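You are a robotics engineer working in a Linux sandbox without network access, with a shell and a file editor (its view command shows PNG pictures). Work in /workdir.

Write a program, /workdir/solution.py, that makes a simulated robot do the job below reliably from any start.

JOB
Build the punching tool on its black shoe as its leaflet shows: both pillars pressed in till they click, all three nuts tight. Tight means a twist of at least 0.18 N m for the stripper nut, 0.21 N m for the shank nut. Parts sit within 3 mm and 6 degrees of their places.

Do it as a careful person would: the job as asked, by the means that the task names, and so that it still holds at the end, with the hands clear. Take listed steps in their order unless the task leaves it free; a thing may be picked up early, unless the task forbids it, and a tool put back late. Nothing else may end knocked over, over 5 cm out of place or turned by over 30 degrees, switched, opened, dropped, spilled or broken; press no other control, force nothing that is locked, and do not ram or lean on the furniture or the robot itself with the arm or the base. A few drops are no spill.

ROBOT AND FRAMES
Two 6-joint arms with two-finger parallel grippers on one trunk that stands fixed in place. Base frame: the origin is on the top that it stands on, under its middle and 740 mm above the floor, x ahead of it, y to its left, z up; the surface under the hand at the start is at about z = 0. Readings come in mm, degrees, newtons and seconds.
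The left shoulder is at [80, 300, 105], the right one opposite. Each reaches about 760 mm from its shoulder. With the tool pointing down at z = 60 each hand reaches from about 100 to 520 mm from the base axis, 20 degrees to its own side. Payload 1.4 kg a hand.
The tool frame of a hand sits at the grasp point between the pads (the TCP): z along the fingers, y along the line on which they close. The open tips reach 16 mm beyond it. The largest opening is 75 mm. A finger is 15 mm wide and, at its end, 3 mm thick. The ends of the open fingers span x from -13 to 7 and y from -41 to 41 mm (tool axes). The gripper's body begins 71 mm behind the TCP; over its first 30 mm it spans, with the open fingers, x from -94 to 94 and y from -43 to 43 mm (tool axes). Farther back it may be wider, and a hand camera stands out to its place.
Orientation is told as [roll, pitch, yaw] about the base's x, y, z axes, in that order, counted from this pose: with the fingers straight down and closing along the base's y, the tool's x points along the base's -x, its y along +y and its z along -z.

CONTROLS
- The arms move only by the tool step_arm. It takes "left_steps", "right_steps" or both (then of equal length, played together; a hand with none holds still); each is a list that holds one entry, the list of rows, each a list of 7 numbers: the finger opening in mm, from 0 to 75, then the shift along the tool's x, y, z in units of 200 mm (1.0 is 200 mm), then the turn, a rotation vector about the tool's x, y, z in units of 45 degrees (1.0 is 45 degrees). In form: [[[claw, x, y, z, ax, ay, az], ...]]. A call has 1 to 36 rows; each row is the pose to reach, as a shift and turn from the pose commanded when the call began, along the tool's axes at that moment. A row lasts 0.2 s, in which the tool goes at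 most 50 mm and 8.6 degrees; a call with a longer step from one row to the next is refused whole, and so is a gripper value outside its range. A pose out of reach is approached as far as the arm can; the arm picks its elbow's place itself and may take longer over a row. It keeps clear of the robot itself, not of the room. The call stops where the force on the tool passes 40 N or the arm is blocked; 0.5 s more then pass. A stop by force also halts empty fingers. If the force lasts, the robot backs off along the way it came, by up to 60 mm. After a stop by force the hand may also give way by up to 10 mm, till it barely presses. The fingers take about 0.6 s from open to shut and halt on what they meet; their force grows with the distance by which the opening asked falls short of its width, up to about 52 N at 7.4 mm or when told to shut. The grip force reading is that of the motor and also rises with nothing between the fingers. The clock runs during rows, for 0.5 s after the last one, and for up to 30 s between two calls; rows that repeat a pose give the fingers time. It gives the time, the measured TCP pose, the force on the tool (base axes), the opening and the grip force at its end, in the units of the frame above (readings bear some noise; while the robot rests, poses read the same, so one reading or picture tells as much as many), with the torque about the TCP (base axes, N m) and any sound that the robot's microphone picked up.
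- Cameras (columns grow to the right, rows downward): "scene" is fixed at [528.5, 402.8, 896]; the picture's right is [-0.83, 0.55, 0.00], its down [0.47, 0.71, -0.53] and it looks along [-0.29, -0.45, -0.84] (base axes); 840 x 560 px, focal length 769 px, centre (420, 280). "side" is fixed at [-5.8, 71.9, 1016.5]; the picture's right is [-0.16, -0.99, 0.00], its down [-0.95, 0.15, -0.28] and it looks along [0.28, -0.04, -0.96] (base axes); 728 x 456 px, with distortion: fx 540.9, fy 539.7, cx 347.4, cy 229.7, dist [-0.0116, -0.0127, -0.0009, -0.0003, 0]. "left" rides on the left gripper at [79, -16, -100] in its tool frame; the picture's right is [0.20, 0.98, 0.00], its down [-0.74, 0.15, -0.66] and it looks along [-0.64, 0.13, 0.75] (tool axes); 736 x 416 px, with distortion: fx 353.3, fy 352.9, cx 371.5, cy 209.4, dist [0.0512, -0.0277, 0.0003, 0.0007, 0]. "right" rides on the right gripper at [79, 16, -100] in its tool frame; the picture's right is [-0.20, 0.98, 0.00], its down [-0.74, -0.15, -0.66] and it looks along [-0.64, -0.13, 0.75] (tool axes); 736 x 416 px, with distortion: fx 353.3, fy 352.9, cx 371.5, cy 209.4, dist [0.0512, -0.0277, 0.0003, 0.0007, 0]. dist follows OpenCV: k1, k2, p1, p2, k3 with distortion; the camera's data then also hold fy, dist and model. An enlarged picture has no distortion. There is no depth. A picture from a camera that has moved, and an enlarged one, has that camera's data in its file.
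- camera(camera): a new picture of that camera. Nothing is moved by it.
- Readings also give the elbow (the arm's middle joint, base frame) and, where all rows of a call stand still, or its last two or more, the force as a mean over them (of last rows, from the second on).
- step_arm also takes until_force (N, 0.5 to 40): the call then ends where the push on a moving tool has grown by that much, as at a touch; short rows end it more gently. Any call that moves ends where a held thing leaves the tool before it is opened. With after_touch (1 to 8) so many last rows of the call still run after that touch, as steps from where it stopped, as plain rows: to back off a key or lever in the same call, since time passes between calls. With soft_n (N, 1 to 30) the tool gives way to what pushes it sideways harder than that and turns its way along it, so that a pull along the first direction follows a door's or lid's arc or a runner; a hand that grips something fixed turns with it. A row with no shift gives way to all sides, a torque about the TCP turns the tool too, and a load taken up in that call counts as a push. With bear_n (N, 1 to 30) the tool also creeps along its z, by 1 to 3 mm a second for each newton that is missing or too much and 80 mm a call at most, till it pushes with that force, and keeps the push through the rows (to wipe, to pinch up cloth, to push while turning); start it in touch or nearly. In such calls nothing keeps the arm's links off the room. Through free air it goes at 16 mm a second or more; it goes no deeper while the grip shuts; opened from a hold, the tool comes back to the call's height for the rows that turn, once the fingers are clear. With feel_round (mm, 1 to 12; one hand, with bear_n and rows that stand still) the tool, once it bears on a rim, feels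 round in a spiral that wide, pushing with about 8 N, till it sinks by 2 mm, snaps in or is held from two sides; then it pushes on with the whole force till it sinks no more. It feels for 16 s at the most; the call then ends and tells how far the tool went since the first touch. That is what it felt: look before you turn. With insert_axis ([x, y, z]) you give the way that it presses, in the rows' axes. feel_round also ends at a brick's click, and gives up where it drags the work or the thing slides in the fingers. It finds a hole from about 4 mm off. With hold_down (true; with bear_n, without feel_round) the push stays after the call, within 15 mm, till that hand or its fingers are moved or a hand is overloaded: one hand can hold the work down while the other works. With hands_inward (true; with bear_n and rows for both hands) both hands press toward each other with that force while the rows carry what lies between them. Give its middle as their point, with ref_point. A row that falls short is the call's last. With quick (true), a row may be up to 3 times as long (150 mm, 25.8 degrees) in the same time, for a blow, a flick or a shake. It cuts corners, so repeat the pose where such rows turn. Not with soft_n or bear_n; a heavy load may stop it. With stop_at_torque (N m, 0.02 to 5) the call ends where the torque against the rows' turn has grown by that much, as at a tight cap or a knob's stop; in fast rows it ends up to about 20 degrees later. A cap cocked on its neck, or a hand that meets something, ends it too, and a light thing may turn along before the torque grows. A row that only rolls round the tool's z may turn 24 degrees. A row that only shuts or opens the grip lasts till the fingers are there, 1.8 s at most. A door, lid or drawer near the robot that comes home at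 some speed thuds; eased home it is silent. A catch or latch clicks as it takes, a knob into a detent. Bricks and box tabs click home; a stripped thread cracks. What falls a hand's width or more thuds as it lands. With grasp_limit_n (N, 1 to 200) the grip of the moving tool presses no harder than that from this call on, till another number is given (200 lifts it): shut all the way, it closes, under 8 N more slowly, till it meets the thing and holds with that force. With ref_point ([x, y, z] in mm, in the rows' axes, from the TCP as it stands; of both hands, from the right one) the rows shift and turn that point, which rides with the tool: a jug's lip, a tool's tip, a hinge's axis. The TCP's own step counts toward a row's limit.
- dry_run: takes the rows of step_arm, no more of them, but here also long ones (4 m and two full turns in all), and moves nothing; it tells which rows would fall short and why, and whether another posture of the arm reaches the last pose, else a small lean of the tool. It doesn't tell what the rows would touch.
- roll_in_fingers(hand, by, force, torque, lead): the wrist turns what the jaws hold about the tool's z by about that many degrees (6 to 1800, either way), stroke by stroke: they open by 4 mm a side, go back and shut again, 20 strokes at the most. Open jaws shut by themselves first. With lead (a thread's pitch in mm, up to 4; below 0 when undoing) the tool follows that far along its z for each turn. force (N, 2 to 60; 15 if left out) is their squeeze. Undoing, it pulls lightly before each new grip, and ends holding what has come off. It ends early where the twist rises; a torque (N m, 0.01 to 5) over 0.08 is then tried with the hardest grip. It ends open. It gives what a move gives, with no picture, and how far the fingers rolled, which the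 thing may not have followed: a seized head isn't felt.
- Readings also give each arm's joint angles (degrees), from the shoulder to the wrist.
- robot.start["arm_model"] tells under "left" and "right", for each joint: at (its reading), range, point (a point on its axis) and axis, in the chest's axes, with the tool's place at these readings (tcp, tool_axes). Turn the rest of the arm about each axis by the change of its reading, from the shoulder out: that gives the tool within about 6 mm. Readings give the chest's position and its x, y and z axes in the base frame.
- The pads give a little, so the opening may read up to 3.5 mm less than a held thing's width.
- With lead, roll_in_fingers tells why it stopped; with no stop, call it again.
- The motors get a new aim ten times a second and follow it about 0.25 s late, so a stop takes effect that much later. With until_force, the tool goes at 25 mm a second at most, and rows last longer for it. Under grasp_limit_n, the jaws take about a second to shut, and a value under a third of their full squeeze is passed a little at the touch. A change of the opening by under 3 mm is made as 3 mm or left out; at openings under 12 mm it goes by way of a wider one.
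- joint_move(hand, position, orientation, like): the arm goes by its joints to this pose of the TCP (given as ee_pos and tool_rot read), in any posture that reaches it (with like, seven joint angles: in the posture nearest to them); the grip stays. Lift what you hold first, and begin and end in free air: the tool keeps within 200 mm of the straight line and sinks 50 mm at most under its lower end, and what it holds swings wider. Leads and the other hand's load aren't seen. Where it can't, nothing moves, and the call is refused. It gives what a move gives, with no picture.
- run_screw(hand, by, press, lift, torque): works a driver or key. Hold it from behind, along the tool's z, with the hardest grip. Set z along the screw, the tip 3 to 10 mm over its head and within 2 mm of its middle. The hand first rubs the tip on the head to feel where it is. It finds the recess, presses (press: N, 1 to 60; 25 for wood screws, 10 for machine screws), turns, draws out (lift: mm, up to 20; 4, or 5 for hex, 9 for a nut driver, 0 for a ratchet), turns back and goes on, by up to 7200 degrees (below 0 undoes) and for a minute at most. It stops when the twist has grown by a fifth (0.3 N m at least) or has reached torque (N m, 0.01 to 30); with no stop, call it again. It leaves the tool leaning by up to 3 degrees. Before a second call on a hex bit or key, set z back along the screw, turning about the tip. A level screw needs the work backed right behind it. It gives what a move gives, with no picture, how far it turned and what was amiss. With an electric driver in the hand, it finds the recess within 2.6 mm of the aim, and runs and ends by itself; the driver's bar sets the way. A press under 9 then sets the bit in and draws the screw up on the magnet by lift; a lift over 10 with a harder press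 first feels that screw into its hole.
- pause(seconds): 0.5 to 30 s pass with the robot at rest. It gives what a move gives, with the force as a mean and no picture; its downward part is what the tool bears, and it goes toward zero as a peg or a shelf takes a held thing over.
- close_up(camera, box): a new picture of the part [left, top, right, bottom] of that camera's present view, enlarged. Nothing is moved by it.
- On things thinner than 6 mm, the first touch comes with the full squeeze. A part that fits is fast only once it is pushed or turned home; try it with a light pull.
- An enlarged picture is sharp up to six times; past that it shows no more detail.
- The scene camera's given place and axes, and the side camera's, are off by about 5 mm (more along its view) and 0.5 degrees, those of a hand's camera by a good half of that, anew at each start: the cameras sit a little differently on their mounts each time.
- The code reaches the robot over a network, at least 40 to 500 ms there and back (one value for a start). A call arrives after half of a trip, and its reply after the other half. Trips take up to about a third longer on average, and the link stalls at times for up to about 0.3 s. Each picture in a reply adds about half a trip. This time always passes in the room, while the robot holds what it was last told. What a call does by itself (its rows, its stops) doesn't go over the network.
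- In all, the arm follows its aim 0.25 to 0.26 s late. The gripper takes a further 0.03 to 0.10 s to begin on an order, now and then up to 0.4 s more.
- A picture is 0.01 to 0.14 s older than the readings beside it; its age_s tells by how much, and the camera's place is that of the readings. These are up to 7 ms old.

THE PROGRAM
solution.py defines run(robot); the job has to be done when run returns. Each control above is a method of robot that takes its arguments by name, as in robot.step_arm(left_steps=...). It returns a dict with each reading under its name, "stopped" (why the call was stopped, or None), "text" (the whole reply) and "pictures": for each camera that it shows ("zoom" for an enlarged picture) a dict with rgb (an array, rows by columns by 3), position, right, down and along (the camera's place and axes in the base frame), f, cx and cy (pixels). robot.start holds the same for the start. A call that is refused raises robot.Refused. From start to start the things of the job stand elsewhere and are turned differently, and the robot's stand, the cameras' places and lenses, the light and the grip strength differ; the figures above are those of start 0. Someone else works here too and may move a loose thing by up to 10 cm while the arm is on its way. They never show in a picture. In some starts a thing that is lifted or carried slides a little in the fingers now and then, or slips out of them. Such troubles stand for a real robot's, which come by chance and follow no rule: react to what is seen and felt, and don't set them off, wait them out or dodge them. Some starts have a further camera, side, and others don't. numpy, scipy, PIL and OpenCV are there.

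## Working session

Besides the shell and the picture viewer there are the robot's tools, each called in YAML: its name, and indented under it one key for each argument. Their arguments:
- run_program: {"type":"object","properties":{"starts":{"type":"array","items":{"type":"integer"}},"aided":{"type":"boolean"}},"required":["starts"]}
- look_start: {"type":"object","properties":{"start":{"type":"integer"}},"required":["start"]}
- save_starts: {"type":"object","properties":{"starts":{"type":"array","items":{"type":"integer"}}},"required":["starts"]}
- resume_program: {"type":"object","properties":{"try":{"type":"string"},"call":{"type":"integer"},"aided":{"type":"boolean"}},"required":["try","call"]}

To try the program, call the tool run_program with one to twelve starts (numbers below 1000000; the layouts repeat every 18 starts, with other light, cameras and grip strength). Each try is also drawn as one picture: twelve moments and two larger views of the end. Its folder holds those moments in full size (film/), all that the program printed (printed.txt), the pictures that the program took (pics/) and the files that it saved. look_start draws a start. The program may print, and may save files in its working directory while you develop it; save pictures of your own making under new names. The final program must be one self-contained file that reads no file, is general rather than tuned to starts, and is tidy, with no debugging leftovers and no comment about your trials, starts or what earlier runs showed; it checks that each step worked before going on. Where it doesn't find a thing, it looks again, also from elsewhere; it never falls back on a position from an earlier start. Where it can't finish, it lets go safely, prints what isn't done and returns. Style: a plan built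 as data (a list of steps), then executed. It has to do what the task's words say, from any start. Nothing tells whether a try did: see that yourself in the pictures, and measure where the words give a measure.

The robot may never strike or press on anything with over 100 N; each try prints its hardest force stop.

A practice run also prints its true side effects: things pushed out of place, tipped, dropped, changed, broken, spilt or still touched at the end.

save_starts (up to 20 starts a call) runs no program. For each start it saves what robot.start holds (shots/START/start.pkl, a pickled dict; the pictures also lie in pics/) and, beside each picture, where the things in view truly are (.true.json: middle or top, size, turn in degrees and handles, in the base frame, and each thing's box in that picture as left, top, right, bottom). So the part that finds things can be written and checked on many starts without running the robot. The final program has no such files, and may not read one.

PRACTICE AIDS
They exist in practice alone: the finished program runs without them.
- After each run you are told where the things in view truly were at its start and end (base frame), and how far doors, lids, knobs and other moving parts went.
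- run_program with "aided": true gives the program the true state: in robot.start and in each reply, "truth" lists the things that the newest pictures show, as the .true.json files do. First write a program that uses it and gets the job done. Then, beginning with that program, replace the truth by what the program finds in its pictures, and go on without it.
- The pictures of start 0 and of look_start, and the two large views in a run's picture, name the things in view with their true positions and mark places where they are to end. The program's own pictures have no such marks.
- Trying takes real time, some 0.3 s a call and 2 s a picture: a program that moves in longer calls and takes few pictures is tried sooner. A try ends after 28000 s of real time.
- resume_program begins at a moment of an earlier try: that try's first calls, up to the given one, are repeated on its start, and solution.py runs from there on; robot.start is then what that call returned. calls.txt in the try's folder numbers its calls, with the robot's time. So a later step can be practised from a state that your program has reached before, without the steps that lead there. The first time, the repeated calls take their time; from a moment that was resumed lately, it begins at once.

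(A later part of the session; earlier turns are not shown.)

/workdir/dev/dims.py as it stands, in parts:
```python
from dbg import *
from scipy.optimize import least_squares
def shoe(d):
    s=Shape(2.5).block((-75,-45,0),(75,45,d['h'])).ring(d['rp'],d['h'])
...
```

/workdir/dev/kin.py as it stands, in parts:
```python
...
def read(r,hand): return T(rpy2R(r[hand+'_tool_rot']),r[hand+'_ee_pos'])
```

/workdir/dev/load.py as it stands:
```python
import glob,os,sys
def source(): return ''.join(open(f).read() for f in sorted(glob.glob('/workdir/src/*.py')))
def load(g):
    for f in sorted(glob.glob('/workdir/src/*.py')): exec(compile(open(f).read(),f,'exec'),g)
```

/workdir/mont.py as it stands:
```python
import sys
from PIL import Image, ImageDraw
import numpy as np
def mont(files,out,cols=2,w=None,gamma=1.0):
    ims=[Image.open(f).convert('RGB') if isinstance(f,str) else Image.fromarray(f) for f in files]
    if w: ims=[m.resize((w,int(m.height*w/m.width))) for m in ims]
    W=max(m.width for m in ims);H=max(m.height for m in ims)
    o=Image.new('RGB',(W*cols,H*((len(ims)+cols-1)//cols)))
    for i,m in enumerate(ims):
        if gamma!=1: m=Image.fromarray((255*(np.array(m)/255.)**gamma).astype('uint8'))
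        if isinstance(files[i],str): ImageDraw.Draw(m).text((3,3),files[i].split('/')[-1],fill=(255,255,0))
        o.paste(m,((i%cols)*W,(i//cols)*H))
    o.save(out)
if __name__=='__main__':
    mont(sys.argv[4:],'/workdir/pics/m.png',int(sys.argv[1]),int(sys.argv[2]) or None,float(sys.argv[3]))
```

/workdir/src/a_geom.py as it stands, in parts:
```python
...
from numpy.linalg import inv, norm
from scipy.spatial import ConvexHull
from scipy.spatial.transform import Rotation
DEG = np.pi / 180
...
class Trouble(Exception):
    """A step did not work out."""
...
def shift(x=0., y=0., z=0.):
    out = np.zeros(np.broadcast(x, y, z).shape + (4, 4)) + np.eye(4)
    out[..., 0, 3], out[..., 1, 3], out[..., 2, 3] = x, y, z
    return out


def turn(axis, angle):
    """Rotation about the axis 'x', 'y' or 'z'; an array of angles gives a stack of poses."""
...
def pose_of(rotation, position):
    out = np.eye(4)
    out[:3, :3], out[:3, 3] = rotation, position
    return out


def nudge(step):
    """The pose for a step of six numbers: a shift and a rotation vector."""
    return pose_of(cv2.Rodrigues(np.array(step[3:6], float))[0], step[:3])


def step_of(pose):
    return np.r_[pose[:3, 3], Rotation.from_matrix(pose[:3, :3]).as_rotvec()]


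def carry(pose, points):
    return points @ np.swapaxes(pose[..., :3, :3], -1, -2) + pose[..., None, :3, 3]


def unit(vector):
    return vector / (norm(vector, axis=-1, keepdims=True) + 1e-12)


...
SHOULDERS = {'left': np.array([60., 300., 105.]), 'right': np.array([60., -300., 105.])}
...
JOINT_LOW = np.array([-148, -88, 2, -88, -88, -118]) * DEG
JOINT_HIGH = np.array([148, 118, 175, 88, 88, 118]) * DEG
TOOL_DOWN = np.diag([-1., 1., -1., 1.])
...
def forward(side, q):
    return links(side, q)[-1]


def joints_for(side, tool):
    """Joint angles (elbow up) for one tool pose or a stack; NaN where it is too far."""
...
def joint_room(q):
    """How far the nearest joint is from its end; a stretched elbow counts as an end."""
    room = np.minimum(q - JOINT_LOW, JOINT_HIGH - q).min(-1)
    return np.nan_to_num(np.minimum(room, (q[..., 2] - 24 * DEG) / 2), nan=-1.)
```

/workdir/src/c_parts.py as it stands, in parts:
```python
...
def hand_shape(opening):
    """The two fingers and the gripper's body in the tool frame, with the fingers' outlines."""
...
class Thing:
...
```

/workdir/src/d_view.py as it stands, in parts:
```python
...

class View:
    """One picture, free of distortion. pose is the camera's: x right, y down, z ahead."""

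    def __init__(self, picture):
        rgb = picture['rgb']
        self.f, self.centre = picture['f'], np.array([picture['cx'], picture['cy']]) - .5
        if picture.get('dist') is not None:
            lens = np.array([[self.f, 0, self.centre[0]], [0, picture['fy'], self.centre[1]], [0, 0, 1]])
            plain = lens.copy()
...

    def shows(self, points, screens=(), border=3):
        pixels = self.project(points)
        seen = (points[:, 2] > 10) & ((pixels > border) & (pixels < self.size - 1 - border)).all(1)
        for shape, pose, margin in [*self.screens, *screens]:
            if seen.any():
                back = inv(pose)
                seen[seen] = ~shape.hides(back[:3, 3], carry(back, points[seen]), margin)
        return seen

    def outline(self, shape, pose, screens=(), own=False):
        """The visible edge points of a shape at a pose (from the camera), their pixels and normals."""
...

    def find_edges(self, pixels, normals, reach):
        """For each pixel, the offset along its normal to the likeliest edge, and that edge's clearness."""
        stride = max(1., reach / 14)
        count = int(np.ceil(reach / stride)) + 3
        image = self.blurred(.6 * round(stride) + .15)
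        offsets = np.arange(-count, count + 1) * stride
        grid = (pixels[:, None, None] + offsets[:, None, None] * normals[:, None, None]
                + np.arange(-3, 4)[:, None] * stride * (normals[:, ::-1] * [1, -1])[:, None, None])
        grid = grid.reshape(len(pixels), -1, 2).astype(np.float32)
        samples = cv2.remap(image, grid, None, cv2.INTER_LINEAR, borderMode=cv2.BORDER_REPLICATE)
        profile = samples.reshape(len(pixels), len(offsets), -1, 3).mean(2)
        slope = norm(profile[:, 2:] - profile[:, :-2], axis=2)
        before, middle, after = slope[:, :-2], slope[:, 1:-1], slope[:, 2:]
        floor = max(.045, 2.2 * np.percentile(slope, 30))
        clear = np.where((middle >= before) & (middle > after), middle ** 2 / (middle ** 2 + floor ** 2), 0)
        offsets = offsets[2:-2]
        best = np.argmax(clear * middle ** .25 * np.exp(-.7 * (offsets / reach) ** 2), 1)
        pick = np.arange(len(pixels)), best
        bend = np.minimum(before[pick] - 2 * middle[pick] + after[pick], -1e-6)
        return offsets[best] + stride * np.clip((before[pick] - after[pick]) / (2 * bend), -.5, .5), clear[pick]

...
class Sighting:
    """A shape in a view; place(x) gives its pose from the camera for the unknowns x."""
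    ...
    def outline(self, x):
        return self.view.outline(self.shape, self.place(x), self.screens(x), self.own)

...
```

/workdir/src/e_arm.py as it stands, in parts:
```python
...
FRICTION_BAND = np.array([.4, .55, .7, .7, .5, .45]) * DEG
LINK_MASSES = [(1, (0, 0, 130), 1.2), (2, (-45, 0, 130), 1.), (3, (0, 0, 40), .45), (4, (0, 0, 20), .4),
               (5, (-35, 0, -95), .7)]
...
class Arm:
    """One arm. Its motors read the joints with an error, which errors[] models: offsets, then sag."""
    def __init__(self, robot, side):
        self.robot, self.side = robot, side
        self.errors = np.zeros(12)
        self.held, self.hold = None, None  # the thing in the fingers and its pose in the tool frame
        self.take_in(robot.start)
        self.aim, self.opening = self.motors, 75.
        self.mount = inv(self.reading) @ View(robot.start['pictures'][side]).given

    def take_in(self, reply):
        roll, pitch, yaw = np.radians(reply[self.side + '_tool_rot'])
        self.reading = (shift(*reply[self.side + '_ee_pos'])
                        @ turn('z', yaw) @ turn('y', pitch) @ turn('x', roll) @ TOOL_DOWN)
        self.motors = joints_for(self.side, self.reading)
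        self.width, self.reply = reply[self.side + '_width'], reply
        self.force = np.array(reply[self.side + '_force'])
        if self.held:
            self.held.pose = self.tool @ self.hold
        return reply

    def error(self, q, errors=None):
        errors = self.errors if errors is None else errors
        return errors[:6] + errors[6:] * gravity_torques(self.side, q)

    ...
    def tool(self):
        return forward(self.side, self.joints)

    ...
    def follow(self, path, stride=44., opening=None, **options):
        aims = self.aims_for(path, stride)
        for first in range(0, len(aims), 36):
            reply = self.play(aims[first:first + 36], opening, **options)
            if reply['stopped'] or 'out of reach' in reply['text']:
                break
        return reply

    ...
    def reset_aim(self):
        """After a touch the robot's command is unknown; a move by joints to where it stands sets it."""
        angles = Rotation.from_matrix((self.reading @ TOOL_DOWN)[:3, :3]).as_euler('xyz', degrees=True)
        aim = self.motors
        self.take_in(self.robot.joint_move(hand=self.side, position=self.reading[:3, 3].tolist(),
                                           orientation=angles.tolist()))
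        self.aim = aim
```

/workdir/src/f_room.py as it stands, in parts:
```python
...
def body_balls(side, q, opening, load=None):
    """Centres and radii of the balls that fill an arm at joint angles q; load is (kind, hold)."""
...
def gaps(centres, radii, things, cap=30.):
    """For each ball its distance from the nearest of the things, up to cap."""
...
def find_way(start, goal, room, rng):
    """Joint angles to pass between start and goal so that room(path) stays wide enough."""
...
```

```bash
cd /workdir; python - <<'E'
import re
p='src/e_arm.py';s=open(p).read()
s=s.replace("""        self.mount = inv(self.reading) @ View(robot.start['pictures'][side]).given
""","""        self.lens = Lens(robot.start['pictures'][side])
        self.mount = self.given_mount = inv(self.reading) @ self.lens.given
""")
open(p,'w').write(s)
p='src/d_view.py';s=open(p).read()
a=s.index('class View:');b=s.index('    def shows(')
s=s[:a]+'''class Lens:
    """A camera without its picture. pose is the camera's: x right, y down, z ahead."""

    def __init__(self, picture):
        self.f, self.centre = picture['f'], np.array([picture['cx'], picture['cy']]) - .5
        self.size = np.array(picture['rgb'].shape[1::-1])
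        axes = np.array([picture['right'], picture['down'], picture['along']]).T
        self.pose = self.given = pose_of(Rotation.from_matrix(axes).as_matrix(), picture['position'])
        self.screens = []  # (shape, its pose from the camera, margin) of the robot's own parts

    def project(self, points):
        """Pixels of points that are given in the camera's frame."""
        return self.f * points[..., :2] / np.maximum(points[..., 2:], 1.) + self.centre

    def box_round(self, points, margin):
        """The part of the picture, for a close-up, that holds the points and margin mm round them."""
        pixels = self.project(points)
        low, high = pixels.min(0).clip(0, self.size), pixels.max(0).clip(0, self.size)
        span = high - low + 2 * margin * self.f / max(np.median(points[:, 2]), 50)
        half = self.size / 2 * np.clip((span / self.size).max(), 1 / 6, 1)
        middle = ((low + high) / 2).clip(half, self.size - half)
        return np.rint(np.r_[middle - half, middle + half]).astype(int).tolist()

'''+s[b:]
a=s.index('    def find_edges(')
s=s[:a]+'''
class View(Lens):
    """One picture, free of distortion."""

    def __init__(self, picture):
        super().__init__(picture)
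        rgb = picture['rgb']
        if picture.get('dist') is not None:
            lens = np.array([[self.f, 0, self.centre[0]], [0, picture['fy'], self.centre[1]], [0, 0, 1]])
            plain = lens.copy()
            plain[1, 1] = self.f
            rgb = cv2.undistort(rgb, lens, np.array(picture['dist'], float), None, plain)
        self.image = np.log(rgb.astype(np.float32) + 14)
        self.answers = {}

'''+s[a:]
open(p,'w').write(s)
E
cat > src/g_cell.py <<'E'


# ---------------------------------------------------------------- the work place: moving and looking

PARKED = {'left': np.array([20, -45, 115, 70, 0, 0]) * DEG, 'right': np.array([-20, -45, 115, 70, 0, 0]) * DEG}


def about(point, step):
    """A step of six numbers along the base's axes, turning about a point."""
    return shift(*point) @ nudge(step) @ shift(*-point)


def on_table(kind, x, y, yaw, upright=True):
    return shift(x, y) @ turn('z', yaw) @ (kind.standing if upright else kind.lying)


def levelled(thing):
    """The pose nearest to the thing's own in which it rests on the table."""
    heading = thing.pose[:3, 0 if thing.upright else 2]
    return on_table(thing.kind, *thing.middle[:2], np.arctan2(heading[1], heading[0]), thing.upright)


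class Cell:
    """The robot and what is known of the things round it."""

    def __init__(self, robot):
        self.robot, self.rng = robot, np.random.default_rng(0)
        self.arms = [Arm(robot, side) for side in SHOULDERS]
        self.things = [Thing(POLE, np.eye(4))] + [Thing(FOOT, shift(*at[:2])) for at in SHOULDERS.values()]

    def all_of(self, kind):
        return [thing for thing in self.things if thing.kind is kind]

    @property
    def shoe(self):
        return self.all_of(SHOE)[0]

    def other(self, arm):
        return self.arms[arm is self.arms[0]]

    def move_thing(self, thing, pose):
        """Sets a thing's pose; what is fitted on the shoe goes along with it."""
        thing.pose = pose
        for part in self.things if thing.kind is SHOE else ():
            if part.seat is not None:
                part.pose = pose @ part.seat

    # ------------------------------------------------------------ moving

    def room(self, arm, opening):
        """Gives a function that tells for joint angles how far the arm is from everything."""
        things = [thing for thing in self.things if thing is not arm.held]
        load = arm.held and (arm.held.kind, arm.hold)
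        other = self.other(arm)
        far, far_radii = body_balls(other.side, other.joints, 75)
        far, far_radii = far[far_radii > 12], far_radii[far_radii > 12]

        def room(q):
            centres, radii = body_balls(arm.side, q, opening, load)
            gap = np.minimum(gaps(centres, radii, things), centres[..., 2] - radii).min(-1)
            big = radii > 8
            apart = norm(centres[..., big, None, :] - far, axis=-1) - radii[big, None] - far_radii
            return np.minimum(gap, apart.min((-1, -2)) - 15)
        return room

    def travel(self, arm, goal, opening=None):
        """Takes the arm through free air to these joint angles."""
        opening = arm.opening if opening is None else opening
        room = self.room(arm, arm.width if arm.held else max(opening, arm.width))
        reply = arm.follow(find_way(arm.joints, goal, room, self.rng), 30. if arm.held else 44., opening)
        if reply['stopped'] or abs(arm.joints - goal).max() > 4 * DEG:
            arm.reset_aim()
            raise Trouble(f"the {arm.side} arm was stopped on its way ({reply['stopped']})")

    def park(self, arm):
        if abs(arm.joints - PARKED[arm.side]).max() > 5 * DEG:
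            self.travel(arm, PARKED[arm.side])

    # ------------------------------------------------------------ looking

    def snap(self, arm, things=(), margin=0.):
        """A close-up of the things from the hand's camera, or its whole view."""
        box = [0, 0, *arm.lens.size.tolist()]
        if things:
            corners = np.vstack([carry(thing.pose, thing.kind.shape.corners) for thing in things])
            box = arm.lens.box_round(carry(inv(arm.tool @ arm.mount), corners), margin)
        view = View(self.robot.close_up(camera=arm.side, box=box)['pictures']['zoom'])
        arm.take_reading(view.given @ inv(arm.given_mount))
        view.pose = arm.tool @ arm.mount
        view.screens = [(hand_shape(arm.width), inv(arm.mount), 1.5)]
        return view

    def screens(self, view, thing):
        """The other things that may hide a part of this one."""
        eye, back = view.pose[:3, 3], inv(view.pose)
        way = unit(thing.middle - eye)
        return [(other.kind.shape, back @ other.pose, .5) for other in self.things if other is not thing
                and norm(np.cross(other.middle - eye, way)) < (norm(other.kind.size) + norm(thing.kind.size)) / 2]

    def match(self, view, thing, spread, search):
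        """Fits a thing (the shoe with all that is on it) to a view: its pose, covariance and support."""
        group = [thing] + [part for part in self.things if thing.kind is SHOE and part.seat is not None]
        middle, back = thing.middle, inv(view.pose)
        sightings = []
        for part in group:
            screens = self.screens(view, part)
            sightings.append(Sighting(view, part.kind.shape, lambda x, pose=part.pose: back @ about(middle, x) @ pose,
                                      lambda x, screens=screens: screens))
        reaches = (6., 4.5, 3., 2., 1.2, .8, .6) if search > 15 else (3., 2., 1.2, .8, .6)
        x, covariance = fit(sightings, np.zeros(6), spread, search, reaches)
        count = sum(s.count for s in sightings)
        support = sum(s.support * s.count for s in sightings) / max(count, 30)
        return about(middle, x) @ thing.pose, covariance, support

    def look_at(self, arm, thing, doubt):
        """Measures anew where a thing rests, which is known within doubt mm. Tells whether it is there."""
        self.move_thing(thing, levelled(thing))
        view = self.snap(arm, [thing], doubt + 4)
        spread = [doubt, doubt, 2., .012, .012, doubt / 100 + .02]
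        pose, _, support = self.match(view, thing, spread, doubt)
        if support > .4:
            self.move_thing(thing, pose)
        return support > .4

    # ------------------------------------------------------------ calibrating

    def calibrate_mount(self, arm):
        """Finds where the hand's camera truly sits, from the outlines of the fingers."""
        view = self.snap(arm)
        view.screens = []
        fingers = hand_shape(arm.width)
        fingers.hulls = []
        sighting = Sighting(view, fingers, lambda x: inv(arm.given_mount @ nudge(x)))
        x, _ = fit([sighting], np.zeros(6), [3, 3, 3, .005, .005, .005], search=9)
        arm.mount = arm.given_mount @ nudge(x)
        return sighting.support

    def viewpoints(self, arm, target, near, far, count=1500):
        """Joint angles, well clear of everything, at which the hand's camera has a point in plain view."""
        q = self.rng.uniform(JOINT_LOW, JOINT_HIGH, (count, 6))
        bearing = np.arctan2(*(target - SHOULDERS[arm.side])[1::-1])
        tools = (turn('z', bearing) @ turn('y', self.rng.uniform(-50, 25, count) * DEG)
                 @ turn('x', q[:, 4] * .45) @ turn('z', q[:, 5]) @ TOOL_DOWN)
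        sight = (tools @ arm.mount)[:, :3, :3] @ unit(np.array([0, -.25, 1]))
        eyes = target - sight * self.rng.uniform(near, far, (count, 1))
        tools[:, :3, 3] = eyes - tools[:, :3, :3] @ arm.mount[:3, 3]
        q = joints_for(arm.side, tools)
        q = q[(joint_room(q) > 6 * DEG) & (sight[:, 2] < -.55) & (tools[:, 2, 3] > 110)][:150]
        return q[self.room(arm, arm.width)(q) > 25] if len(q) else q

    def calibrate(self, arm, records, count=7):
        """Looks at the shoe from several sides and works out the errors of the arm's readings."""
        choices = self.viewpoints(arm, self.shoe.middle, 190, 290)
        taken = [choices[np.argmin(norm(choices - arm.joints, axis=1))]]
        while len(taken) < count:
            taken.append(choices[np.argmax(norm((choices[:, None] - taken) * [2, 1, 1, 1.5, 1.5, .7], axis=2).min(1))])
        while taken:
            self.travel(arm, taken.pop(int(np.argmin(abs(np.array(taken) - arm.joints).max(1)))))
            doubt = 35. if sum(record[0] is arm for record in records) < 2 else 16.
            view = self.snap(arm, [self.shoe], doubt)
            pose, covariance, support = self.match(view, self.shoe, [doubt] * 3 + [.06] * 3, doubt)
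            if support > .5:
                frame = inv(view.pose) @ shift(*(pose[:3, :3] @ SHOE.middle + pose[:3, 3]))
                records.append((arm, arm.motors, inv(view.pose) @ pose, frame, covariance))
                self.solve_errors(records)

    def solve_errors(self, records):
        """The errors of both arms and the shoe's place that explain the recorded sightings best."""
        def misses(x):
            shoe = on_table(SHOE, *x[24:])
            out = [(x[:24] - np.tile(ERROR_USUAL, 2)) / np.tile(ERROR_SPREAD, 2), (x[24:] - start[24:]) / [15, 15, .1]]
            for arm, motors, seen, frame, covariance in records:
                errors = x[:12] if arm is self.arms[0] else x[12:24]
                camera = forward(arm.side, motors + arm.error(motors, errors)) @ arm.mount
                miss = step_of(inv(frame) @ inv(camera) @ shoe @ inv(seen) @ frame)
                out.append(np.linalg.solve(np.linalg.cholesky(covariance + np.diag([1, 1, 1, 2e-5, 2e-5, 2e-5])), miss))
            return np.concatenate(out)

        pose = self.shoe.pose
        start = np.r_[self.arms[0].errors, self.arms[1].errors, pose[:2, 3], np.arctan2(pose[1, 0], pose[0, 0])]
        x = least_squares(misses, start, loss='soft_l1', f_scale=2., x_scale='jac', max_nfev=12).x
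        self.arms[0].errors, self.arms[1].errors = x[:12], x[12:24]
        self.move_thing(self.shoe, on_table(SHOE, *x[24:]))
        return misses(x)
E
python - <<'E'
p='/workdir/src/e_arm.py';s=open(p).read()
s=s.replace("""        self.reading = (shift(*reply[self.side + '_ee_pos'])
                        @ turn('z', yaw) @ turn('y', pitch) @ turn('x', roll) @ TOOL_DOWN)
        self.motors = joints_for(self.side, self.reading)
        self.width, self.reply = reply[self.side + '_width'], reply
        self.force = np.array(reply[self.side + '_force'])
        if self.held:
            self.held.pose = self.tool @ self.hold
        return reply
""","""        self.take_reading(shift(*reply[self.side + '_ee_pos'])
                          @ turn('z', yaw) @ turn('y', pitch) @ turn('x', roll) @ TOOL_DOWN)
        self.width, self.force = reply[self.side + '_width'], np.array(reply[self.side + '_force'])
        return reply

    def take_reading(self, pose):
        self.reading, self.motors = pose, joints_for(self.side, pose)
        if self.held:
            self.held.pose = self.tool @ self.hold
""")
s=s.replace("LINK_MASSES = [","ERROR_USUAL = np.zeros(12)\nERROR_SPREAD = np.array([1.5, 1.5, 1.5, 2, 2, 2, .01, .1, .1, .4, .4, .4]) * DEG\nLINK_MASSES = [")
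open(p,'w').write(s)
p='/workdir/src/a_geom.py';s=open(p).read()
s=s.replace("from scipy.spatial import ConvexHull","from scipy.optimize import least_squares\nfrom scipy.spatial import ConvexHull")
open(p,'w').write(s)
E
cat > dev/harness.py <<'E'
"""Practice only: logging proxy, overlays, checkpoints, truth."""
import sys,pickle,json,glob,time,os,io
sys.path.insert(0,'/workdir/dev');sys.path.insert(0,'/workdir')
from load import load
load(globals())
from mont import mont
from PIL import Image
np.set_printoptions(suppress=True,linewidth=200,precision=2)
LOG=None;G=globals()
def log(*a):
    global LOG
    if LOG is None: LOG=open('log.txt','a')
    print(*a,file=LOG,flush=True)
def say(*a): print(*a,flush=True);log('>>',*a)
class Proxy:
    def __init__(s,robot): s.r=robot;s.start=robot.start;s.Refused=robot.Refused;s.n=0;s.truth=[];s.t=robot.start.get('time_s',0);s.last=robot.start;s.real=0
    def __getattr__(s,name):
        f=getattr(s.r,name)
        def call(**kw):
            t=time.time();r=f(**kw);s.n+=1;s.real+=time.time()-t
            if 'truth' in r and r.get('pictures'): s.truth=r['truth']
            if 'time_s' in r:
                s.t=r['time_s'];s.last=r;h=kw.get('hand') or ('left' if 'left_steps' in kw else 'right')
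                extra=[l for l in r['text'].split('\n') if not l.startswith(('time_s','left_','right_','chest')) and 'joints allow' not in l]
                log(s.n,name,h,'t',s.t,'rows',len(kw.get(h+'_steps',[[]])[0]),{k:v for k,v in kw.items() if 'steps' not in k and k not in('hand','position','orientation')} or '',r[h+'_ee_pos'],r[h+'_tool_rot'],'F',r[h+'_force'],'T',r[h+'_ft_torque'],'w',r[h+'_width'],r[h+'_grip_force'],r['stopped'] or '',' | '.join(extra))
            else: log(s.n,name,kw)
            return r
        return call
KINDS={k.name:k for k in G.values() if isinstance(k,Kind)}
NAMES={'die shoe':SHOE,'die spring':SPRING,'round die':DIE,'stripper bar':BAR,'punch plate':PLATE,'round punch':PUNCH,'guide pillar':PILLAR,'stripper nut':NUT,'shank nut':SHANK}
def true_pose(t):
    k=NAMES[t['name']];c=t['centre'];yaw=t['yaw']*DEG
    if t['tilt']>45:
        p=on_table(k,0,0,yaw+(np.pi if k is SHANK else 0),False);m=p[:3,:3]@k.middle+p[:3,3];return shift(c[0]-m[0],c[1]-m[1])@p
    return shift(c[0],c[1],t['foot_top_z'][0])@turn('z',yaw+(np.pi/2 if k is BAR else 0))
def truth_things(truth):
    out=[Thing(NAMES[t['name']],true_pose(t)) for t in truth if t['name'] in NAMES]
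    p=[t for t in out if t.kind is PUNCH][0].pose[:3,3]
    return out+[Thing(RACK,on_table(RACK,p[0],p[1],np.pi/2)),Thing(LEAFLET,shift(p[0]+115,p[1]-199)),Thing(LEAFLET,shift(p[0]+112,p[1]+395))]
def layout_truth(n):
    T={}
    for f in glob.glob(f'/workdir/shots/{n%18}/pics/*.true.json'):
        for t in json.load(open(f))['things']: T[(t['name'],tuple(t['centre']))]=t
    return list(T.values())
def start_number(): return int(os.getcwd().split('start')[-1].split('_')[0])
def rgb_of(view,gamma=.7): return np.ascontiguousarray((255*((np.exp(view.image)-14).clip(0,255)/255)**gamma).astype('uint8'))
def draw(im,view,shape,pose,screens=(),col=(0,255,0),own=False):
    p,a,n=view.outline(shape,pose,screens,own)
    for u in view.project(a): cv2.circle(im,(int(u[0]*16),int(u[1]*16)),14,col,-1,cv2.LINE_AA,4)
    return im
CUR={}
def watch():
    f0=G['fit']
    def fit(sightings,start,*a,**k):
        x,C=f0(sightings,start,*a,**k)
        if CUR.get('mute'): return x,C
        os.makedirs('fits',exist_ok=True);n=CUR['robot'].n
        for v in {s.view for s in sightings}:
            im=CUR['im'] if CUR.get('view') is v else rgb_of(v)
            for s in sightings:
                if s.view is v: draw(im,v,s.shape,s.place(x),s.screens(x),own=s.own)
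            CUR['im'],CUR['view']=im,v
            Image.fromarray(im).save('fits/%04d.jpg'%n,quality=88)
        log('   fit',x[:3],np.degrees(x[3:6]),'sd',np.sqrt(np.diag(C))[:3],'sup',[(round(s.support,2),s.count) for s in sightings])
        return x,C
    G['fit']=fit
class P(pickle.Pickler):
    def persistent_id(s,o):
        if isinstance(o,Proxy): return 'robot'
        if isinstance(o,Kind): return o.name
class U(pickle.Unpickler):
    def persistent_load(s,p): return CUR.get('robot') if p=='robot' else KINDS[p]
    def find_class(s,m,n): return G[n] if n in G and m in('harness','__main__','builtins','dbg') and isinstance(G[n],type) else super().find_class(m,n)
def save(cell,tag,extra=None):
    r=CUR['robot'];os.makedirs('ck',exist_ok=True)
    with open('ck/%04d_%s.pkl'%(r.n,tag),'wb') as f: P(f).dump((r.n,r.t,cell,extra))
    say('ck',r.n,tag,'t',r.t,'real',round(time.time()-CUR['t0']),'in calls',round(r.real))
def restore(path):
    n,t,cell,extra=U(open(glob.glob('/workdir/runs/'+path)[0],'rb')).load()
    if CUR.get('robot'): CUR['robot'].n=n
    return cell,extra
def begin(robot):
    CUR['robot']=Proxy(robot);CUR['t0']=time.time();watch();return CUR['robot']
def off(arm,goal): 
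    e=inv(goal)@arm.tool;return np.r_[arm.tool[:3,3]-goal[:3,3],np.degrees(step_of(e)[3:])]
E
cat > solution.py <<'E'
import sys;sys.path.insert(0,'/workdir/dev')
from harness import *
def run(robot):
    robot=begin(robot);c=Cell(robot)
    c.things+=truth_things(layout_truth(start_number()));S=c.shoe.pose.copy()
    rec=[]
    for a in c.arms:
        say('mount',c.calibrate_mount(a),step_of(inv(a.given_mount)@a.mount)*[1,1,1,57.3,57.3,57.3])
    c.park(c.arms[1])
    for a in c.arms:
        c.calibrate(a,rec,12);c.park(a)
        say(a.side,np.degrees(a.errors),len(rec))
    say(np.degrees(c.arms[0].errors),step_of(inv(S)@c.shoe.pose)*[1,1,1,57.3,57.3,57.3])
    save(c,'cal',rec)
E
grep -c . src/*.py; cd dev; python -c "
from harness import *
for k in range(18):
    T=truth_things(layout_truth(k));print(k,len(T),end='; ')
"
```

```text
src/a_geom.py:86
src/b_shape.py:94
src/c_parts.py:71
src/d_view.py:160
src/e_arm.py:95
src/f_room.py:84
src/g_cell.py:152
0 15; 1 15; 2 15; 3 15; 4 15; 5 15; 6 15; 7 15; 8 15; 9 15; 10 15; 11 15; 12 15; 13 15; 14 15; 15 15; 16 15; 17 15; 
```

run_program:
  starts: [0,7,13]
  aided: true

```text
start 0: the program ran to its end; ended at 109 s after 53 calls; force stops 0; side effects: none; picture: runs/006_start0/film.png
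truly, at the start (base frame, mm): die shoe middle [330.0, -50.0, 28.0], turned -90.0 degrees; die spring middle [231.0, -39.0, 22.0], turned -11.0 degrees; die spring middle [476.0, -7.0, 22.0], turned -32.0 degrees; round die middle [217.0, 118.0, 11.0], turned -98.0 degrees; stripper bar middle [277.0, -242.0, 5.0], turned -111.0 degrees; punch plate middle [112.0, -110.0, 13.0], turned 135.0 degrees; round punch middle [400.0, 145.0, 37.0], turned -90.0 degrees; guide pillar middle [443.0, 104.0, 11.0], turned -83.0 degrees; stripper nut middle [479.0, -284.0, 7.0], turned -78.0 degrees; guide pillar middle [442.0, -199.0, 11.0], turned 160.0 degrees; stripper nut middle [394.0, -292.0, 7.0], turned 89.0 degrees; shank nut middle [241.0, -105.0, 15.0], turned -55.0 degrees; round stone middle [384.0, 322.0, 10.0], turned -90.0 degrees; hexagon stone middle [386.0, 378.0, 9.0], turned -76.0 degrees; hexagon stone middle [278.0, 320.0, 9.0], turned -50.0 degrees; necklace leaflet middle [609.0, 540.0, 133.0], turned -90.0 degrees
truly, at the end (base frame, mm): die shoe middle [330.0, -50.0, 28.0], turned -90.0 degrees; die spring middle [231.0, -39.0, 22.0], turned -11.0 degrees; die spring middle [476.0, -7.0, 22.0], turned -32.0 degrees; round die middle [217.0, 118.0, 11.0], turned -98.0 degrees; stripper bar middle [277.0, -242.0, 5.0], turned -111.0 degrees; punch plate middle [112.0, -110.0, 13.0], turned 135.0 degrees; round punch middle [400.0, 145.0, 37.0], turned -90.0 degrees; guide pillar middle [443.0, 104.0, 11.0], turned -83.0 degrees; stripper nut middle [479.0, -284.0, 7.0], turned -78.0 degrees; guide pillar middle [442.0, -199.0, 11.0], turned 160.0 degrees; stripper nut middle [394.0, -292.0, 7.0], turned 89.0 degrees; shank nut middle [241.0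, -105.0, 15.0], turned -55.0 degrees; hexagon stone middle [278.0, 320.0, 9.0], turned -50.0 degrees; round stone middle [384.0, 322.0, 10.0], turned -90.0 degrees; hexagon stone middle [386.0, 378.0, 9.0], turned -76.0 degrees; necklace leaflet middle [609.0, 540.0, 133.0], turned -90.0 degrees
mount 0.9285428524017334 [-0.31  3.4  -1.   -0.19 -0.03 -0.15]
mount 0.9006186127662659 [ 1.17 -0.54 -0.65  0.04  0.13  0.36]
left [ 0.01  0.02  0.03  1.09 -1.19 -0.71 -0.    0.02  0.01  0.56  0.49 -0.02] 12
right [ 0.8   0.37  0.   -1.33  1.42 -2.34 -0.   -0.05 -0.02  0.2  -0.24 -0.01] 24
[ 0.92  0.85 -0.55  1.15 -1.23 -1.08  0.   -0.02 -0.    0.55  0.11 -0.03] [-2.51  3.52  0.    0.    0.    0.65]
ck 53 cal t 108.9 real 112 in calls 80

start 7: the program ran to its end; ended at 98 s after 53 calls; force stops 0; side effects: none; picture: runs/006_start7/film.png
truly, at the start (base frame, mm): die shoe middle [179.0, 35.0, 28.0], turned -5.0 degrees; die spring middle [332.0, 62.0, 22.0], turned -141.0 degrees; die spring middle [277.0, 264.0, 22.0], turned -126.0 degrees; round die middle [293.0, -22.0, 11.0], turned -81.0 degrees; stripper bar middle [323.0, -381.0, 5.0], turned 121.0 degrees; punch plate middle [309.0, -208.0, 13.0], turned 100.0 degrees; round punch middle [400.0, 145.0, 37.0], turned -90.0 degrees; guide pillar middle [436.0, 153.0, 11.0], turned -92.0 degrees; stripper nut middle [417.0, -103.0, 7.0], turned -108.0 degrees; guide pillar middle [336.0, 249.0, 11.0], turned 8.0 degrees; stripper nut middle [135.0, -197.0, 7.0], turned -138.0 degrees; shank nut middle [89.0, -134.0, 15.0], turned 129.0 degrees; round stone middle [384.0, 322.0, 10.0], turned -90.0 degrees; hexagon stone middle [386.0, 378.0, 9.0], turned -76.0 degrees; small round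 stone middle [332.0, 350.0, 9.0], turned -90.0 degrees; hexagon stone middle [278.0, 320.0, 9.0], turned -50.0 degrees
truly, at the end (base frame, mm): die shoe middle [179.0, 35.0, 28.0], turned -5.0 degrees; die spring middle [332.0, 62.0, 22.0], turned -141.0 degrees; die spring middle [277.0, 264.0, 22.0], turned -126.0 degrees; round die middle [293.0, -22.0, 11.0], turned -81.0 degrees; stripper bar middle [323.0, -381.0, 5.0], turned 121.0 degrees; punch plate middle [309.0, -208.0, 13.0], turned 100.0 degrees; round punch middle [400.0, 145.0, 37.0], turned -90.0 degrees; guide pillar middle [436.0, 153.0, 11.0], turned -92.0 degrees; stripper nut middle [417.0, -103.0, 7.0], turned -108.0 degrees; guide pillar middle [336.0, 249.0, 11.0], turned 8.0 degrees; stripper nut middle [135.0, -197.0, 7.0], turned -138.0 degrees; shank nut middle [89.0, -134.0, 15.0], turned 129.0 degrees; hexagon stone middle [278.0, 320.0, 9.0], turned -50.0 degrees; square stone middle [280.0, 380.0, 9.0], turned -70.0 degrees; small round stone middle [332.0, 350.0, 9.0], turned -90.0 degrees; round stone middle [384.0, 322.0, 10.0], turned -90.0 degrees
mount 0.9191055297851562 [ 2.6  -0.56  1.94  0.08  0.02 -0.1 ]
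mount 0.9170348048210144 [-1.35 -2.03 -1.14  0.1  -0.09 -0.12]
left [ 0.01  0.43 -0.52  1.04 -3.24 -0.16 -0.   -0.01  0.06  0.53  0.22  0.01] 12
right [ 1.36  1.   -1.22 -1.79  1.47 -2.79 -0.   -0.05  0.03  0.45 -0.24  0.  ] 24
[ 1.02  0.75 -0.66  0.91 -3.26 -0.45  0.   -0.04  0.06  0.48 -0.03  0.01] [3.65 5.15 0.   0.   0.   1.35]
ck 53 cal t 97.8 real 105 in calls 73

start 13: the program ran to its end; ended at 96 s after 53 calls; force stops 0; side effects: none; picture: runs/006_start13/film.png
truly, at the start (base frame, mm): die shoe middle [343.0, -198.0, 28.0], turned -90.0 degrees; die spring middle [150.0, -59.0, 22.0], turned -4.0 degrees; die spring middle [235.0, 66.0, 22.0], turned 98.0 degrees; round die middle [155.0, 94.0, 11.0], turned -83.0 degrees; stripper bar middle [403.0, -447.0, 5.0], turned 42.0 degrees; punch plate middle [196.0, -174.0, 13.0], turned -118.0 degrees; round punch middle [400.0, 45.0, 37.0], turned -90.0 degrees; guide pillar middle [301.0, 23.0, 11.0], turned -99.0 degrees; stripper nut middle [313.0, -415.0, 7.0], turned 147.0 degrees; guide pillar middle [486.0, 134.0, 11.0], turned 90.0 degrees; stripper nut middle [138.0, -435.0, 7.0], turned -72.0 degrees; shank nut middle [438.0, -219.0, 15.0], turned -52.0 degrees; hexagon stone middle [386.0, 278.0, 9.0], turned -76.0 degrees; round stone middle [384.0, 222.0, 10.0], turned -90.0 degrees; small round stone middle [332.0, 250.0, 9.0], turned -90.0 degrees; square stone middle [280.0, 280.0, 9.0], turned -70.0 degrees
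truly, at the end (base frame, mm): die shoe middle [343.0, -198.0, 28.0], turned -90.0 degrees; die spring middle [150.0, -59.0, 22.0], turned -4.0 degrees; die spring middle [235.0, 66.0, 22.0], turned 98.0 degrees; round die middle [155.0, 94.0, 11.0], turned -83.0 degrees; stripper bar middle [403.0, -447.0, 5.0], turned 42.0 degrees; punch plate middle [196.0, -174.0, 13.0], turned -118.0 degrees; round punch middle [400.0, 45.0, 37.0], turned -90.0 degrees; guide pillar middle [301.0, 23.0, 11.0], turned -99.0 degrees; stripper nut middle [313.0, -415.0, 7.0], turned 147.0 degrees; guide pillar middle [486.0, 134.0, 11.0], turned 90.0 degrees; stripper nut middle [138.0, -435.0, 7.0], turned -72.0 degrees; shank nut middle [438.0, -219.0, 15.0], turned -52.0 degrees; square stone middle [280.0, 280.0, 9.0], turned -70.0 degrees; hexagon stone middle [278.0, 220.0, 9.0], turned -50.0 degrees; small round stone middle [332.0, 250.0, 9.0], turned -90.0 degrees; hexagon stone middle [386.0, 278.0, 9.0], turned -76.0 degrees
mount 0.9328731894493103 [ 3.51  1.1   2.39  0.13 -0.06 -0.36]
mount 0.8549302220344543 [ 1.69 -1.46  0.24  0.04 -0.04 -0.16]
left [-0.   -0.28  0.08 -1.3   1.61  1.71  0.    0.02 -0.    0.16  0.78  0.02] 12
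right [-2.39  0.35  0.03  2.63 -0.08 -1.29 -0.   -0.06  0.01  0.37  0.21  0.  ] 24
[-1.27  0.09 -0.26 -1.28  1.6   1.6   0.    0.01 -0.    0.22  0.63  0.02] [10.58 -6.93  0.    0.    0.   -1.68]
ck 53 cal t 95.5 real 102 in calls 71
```

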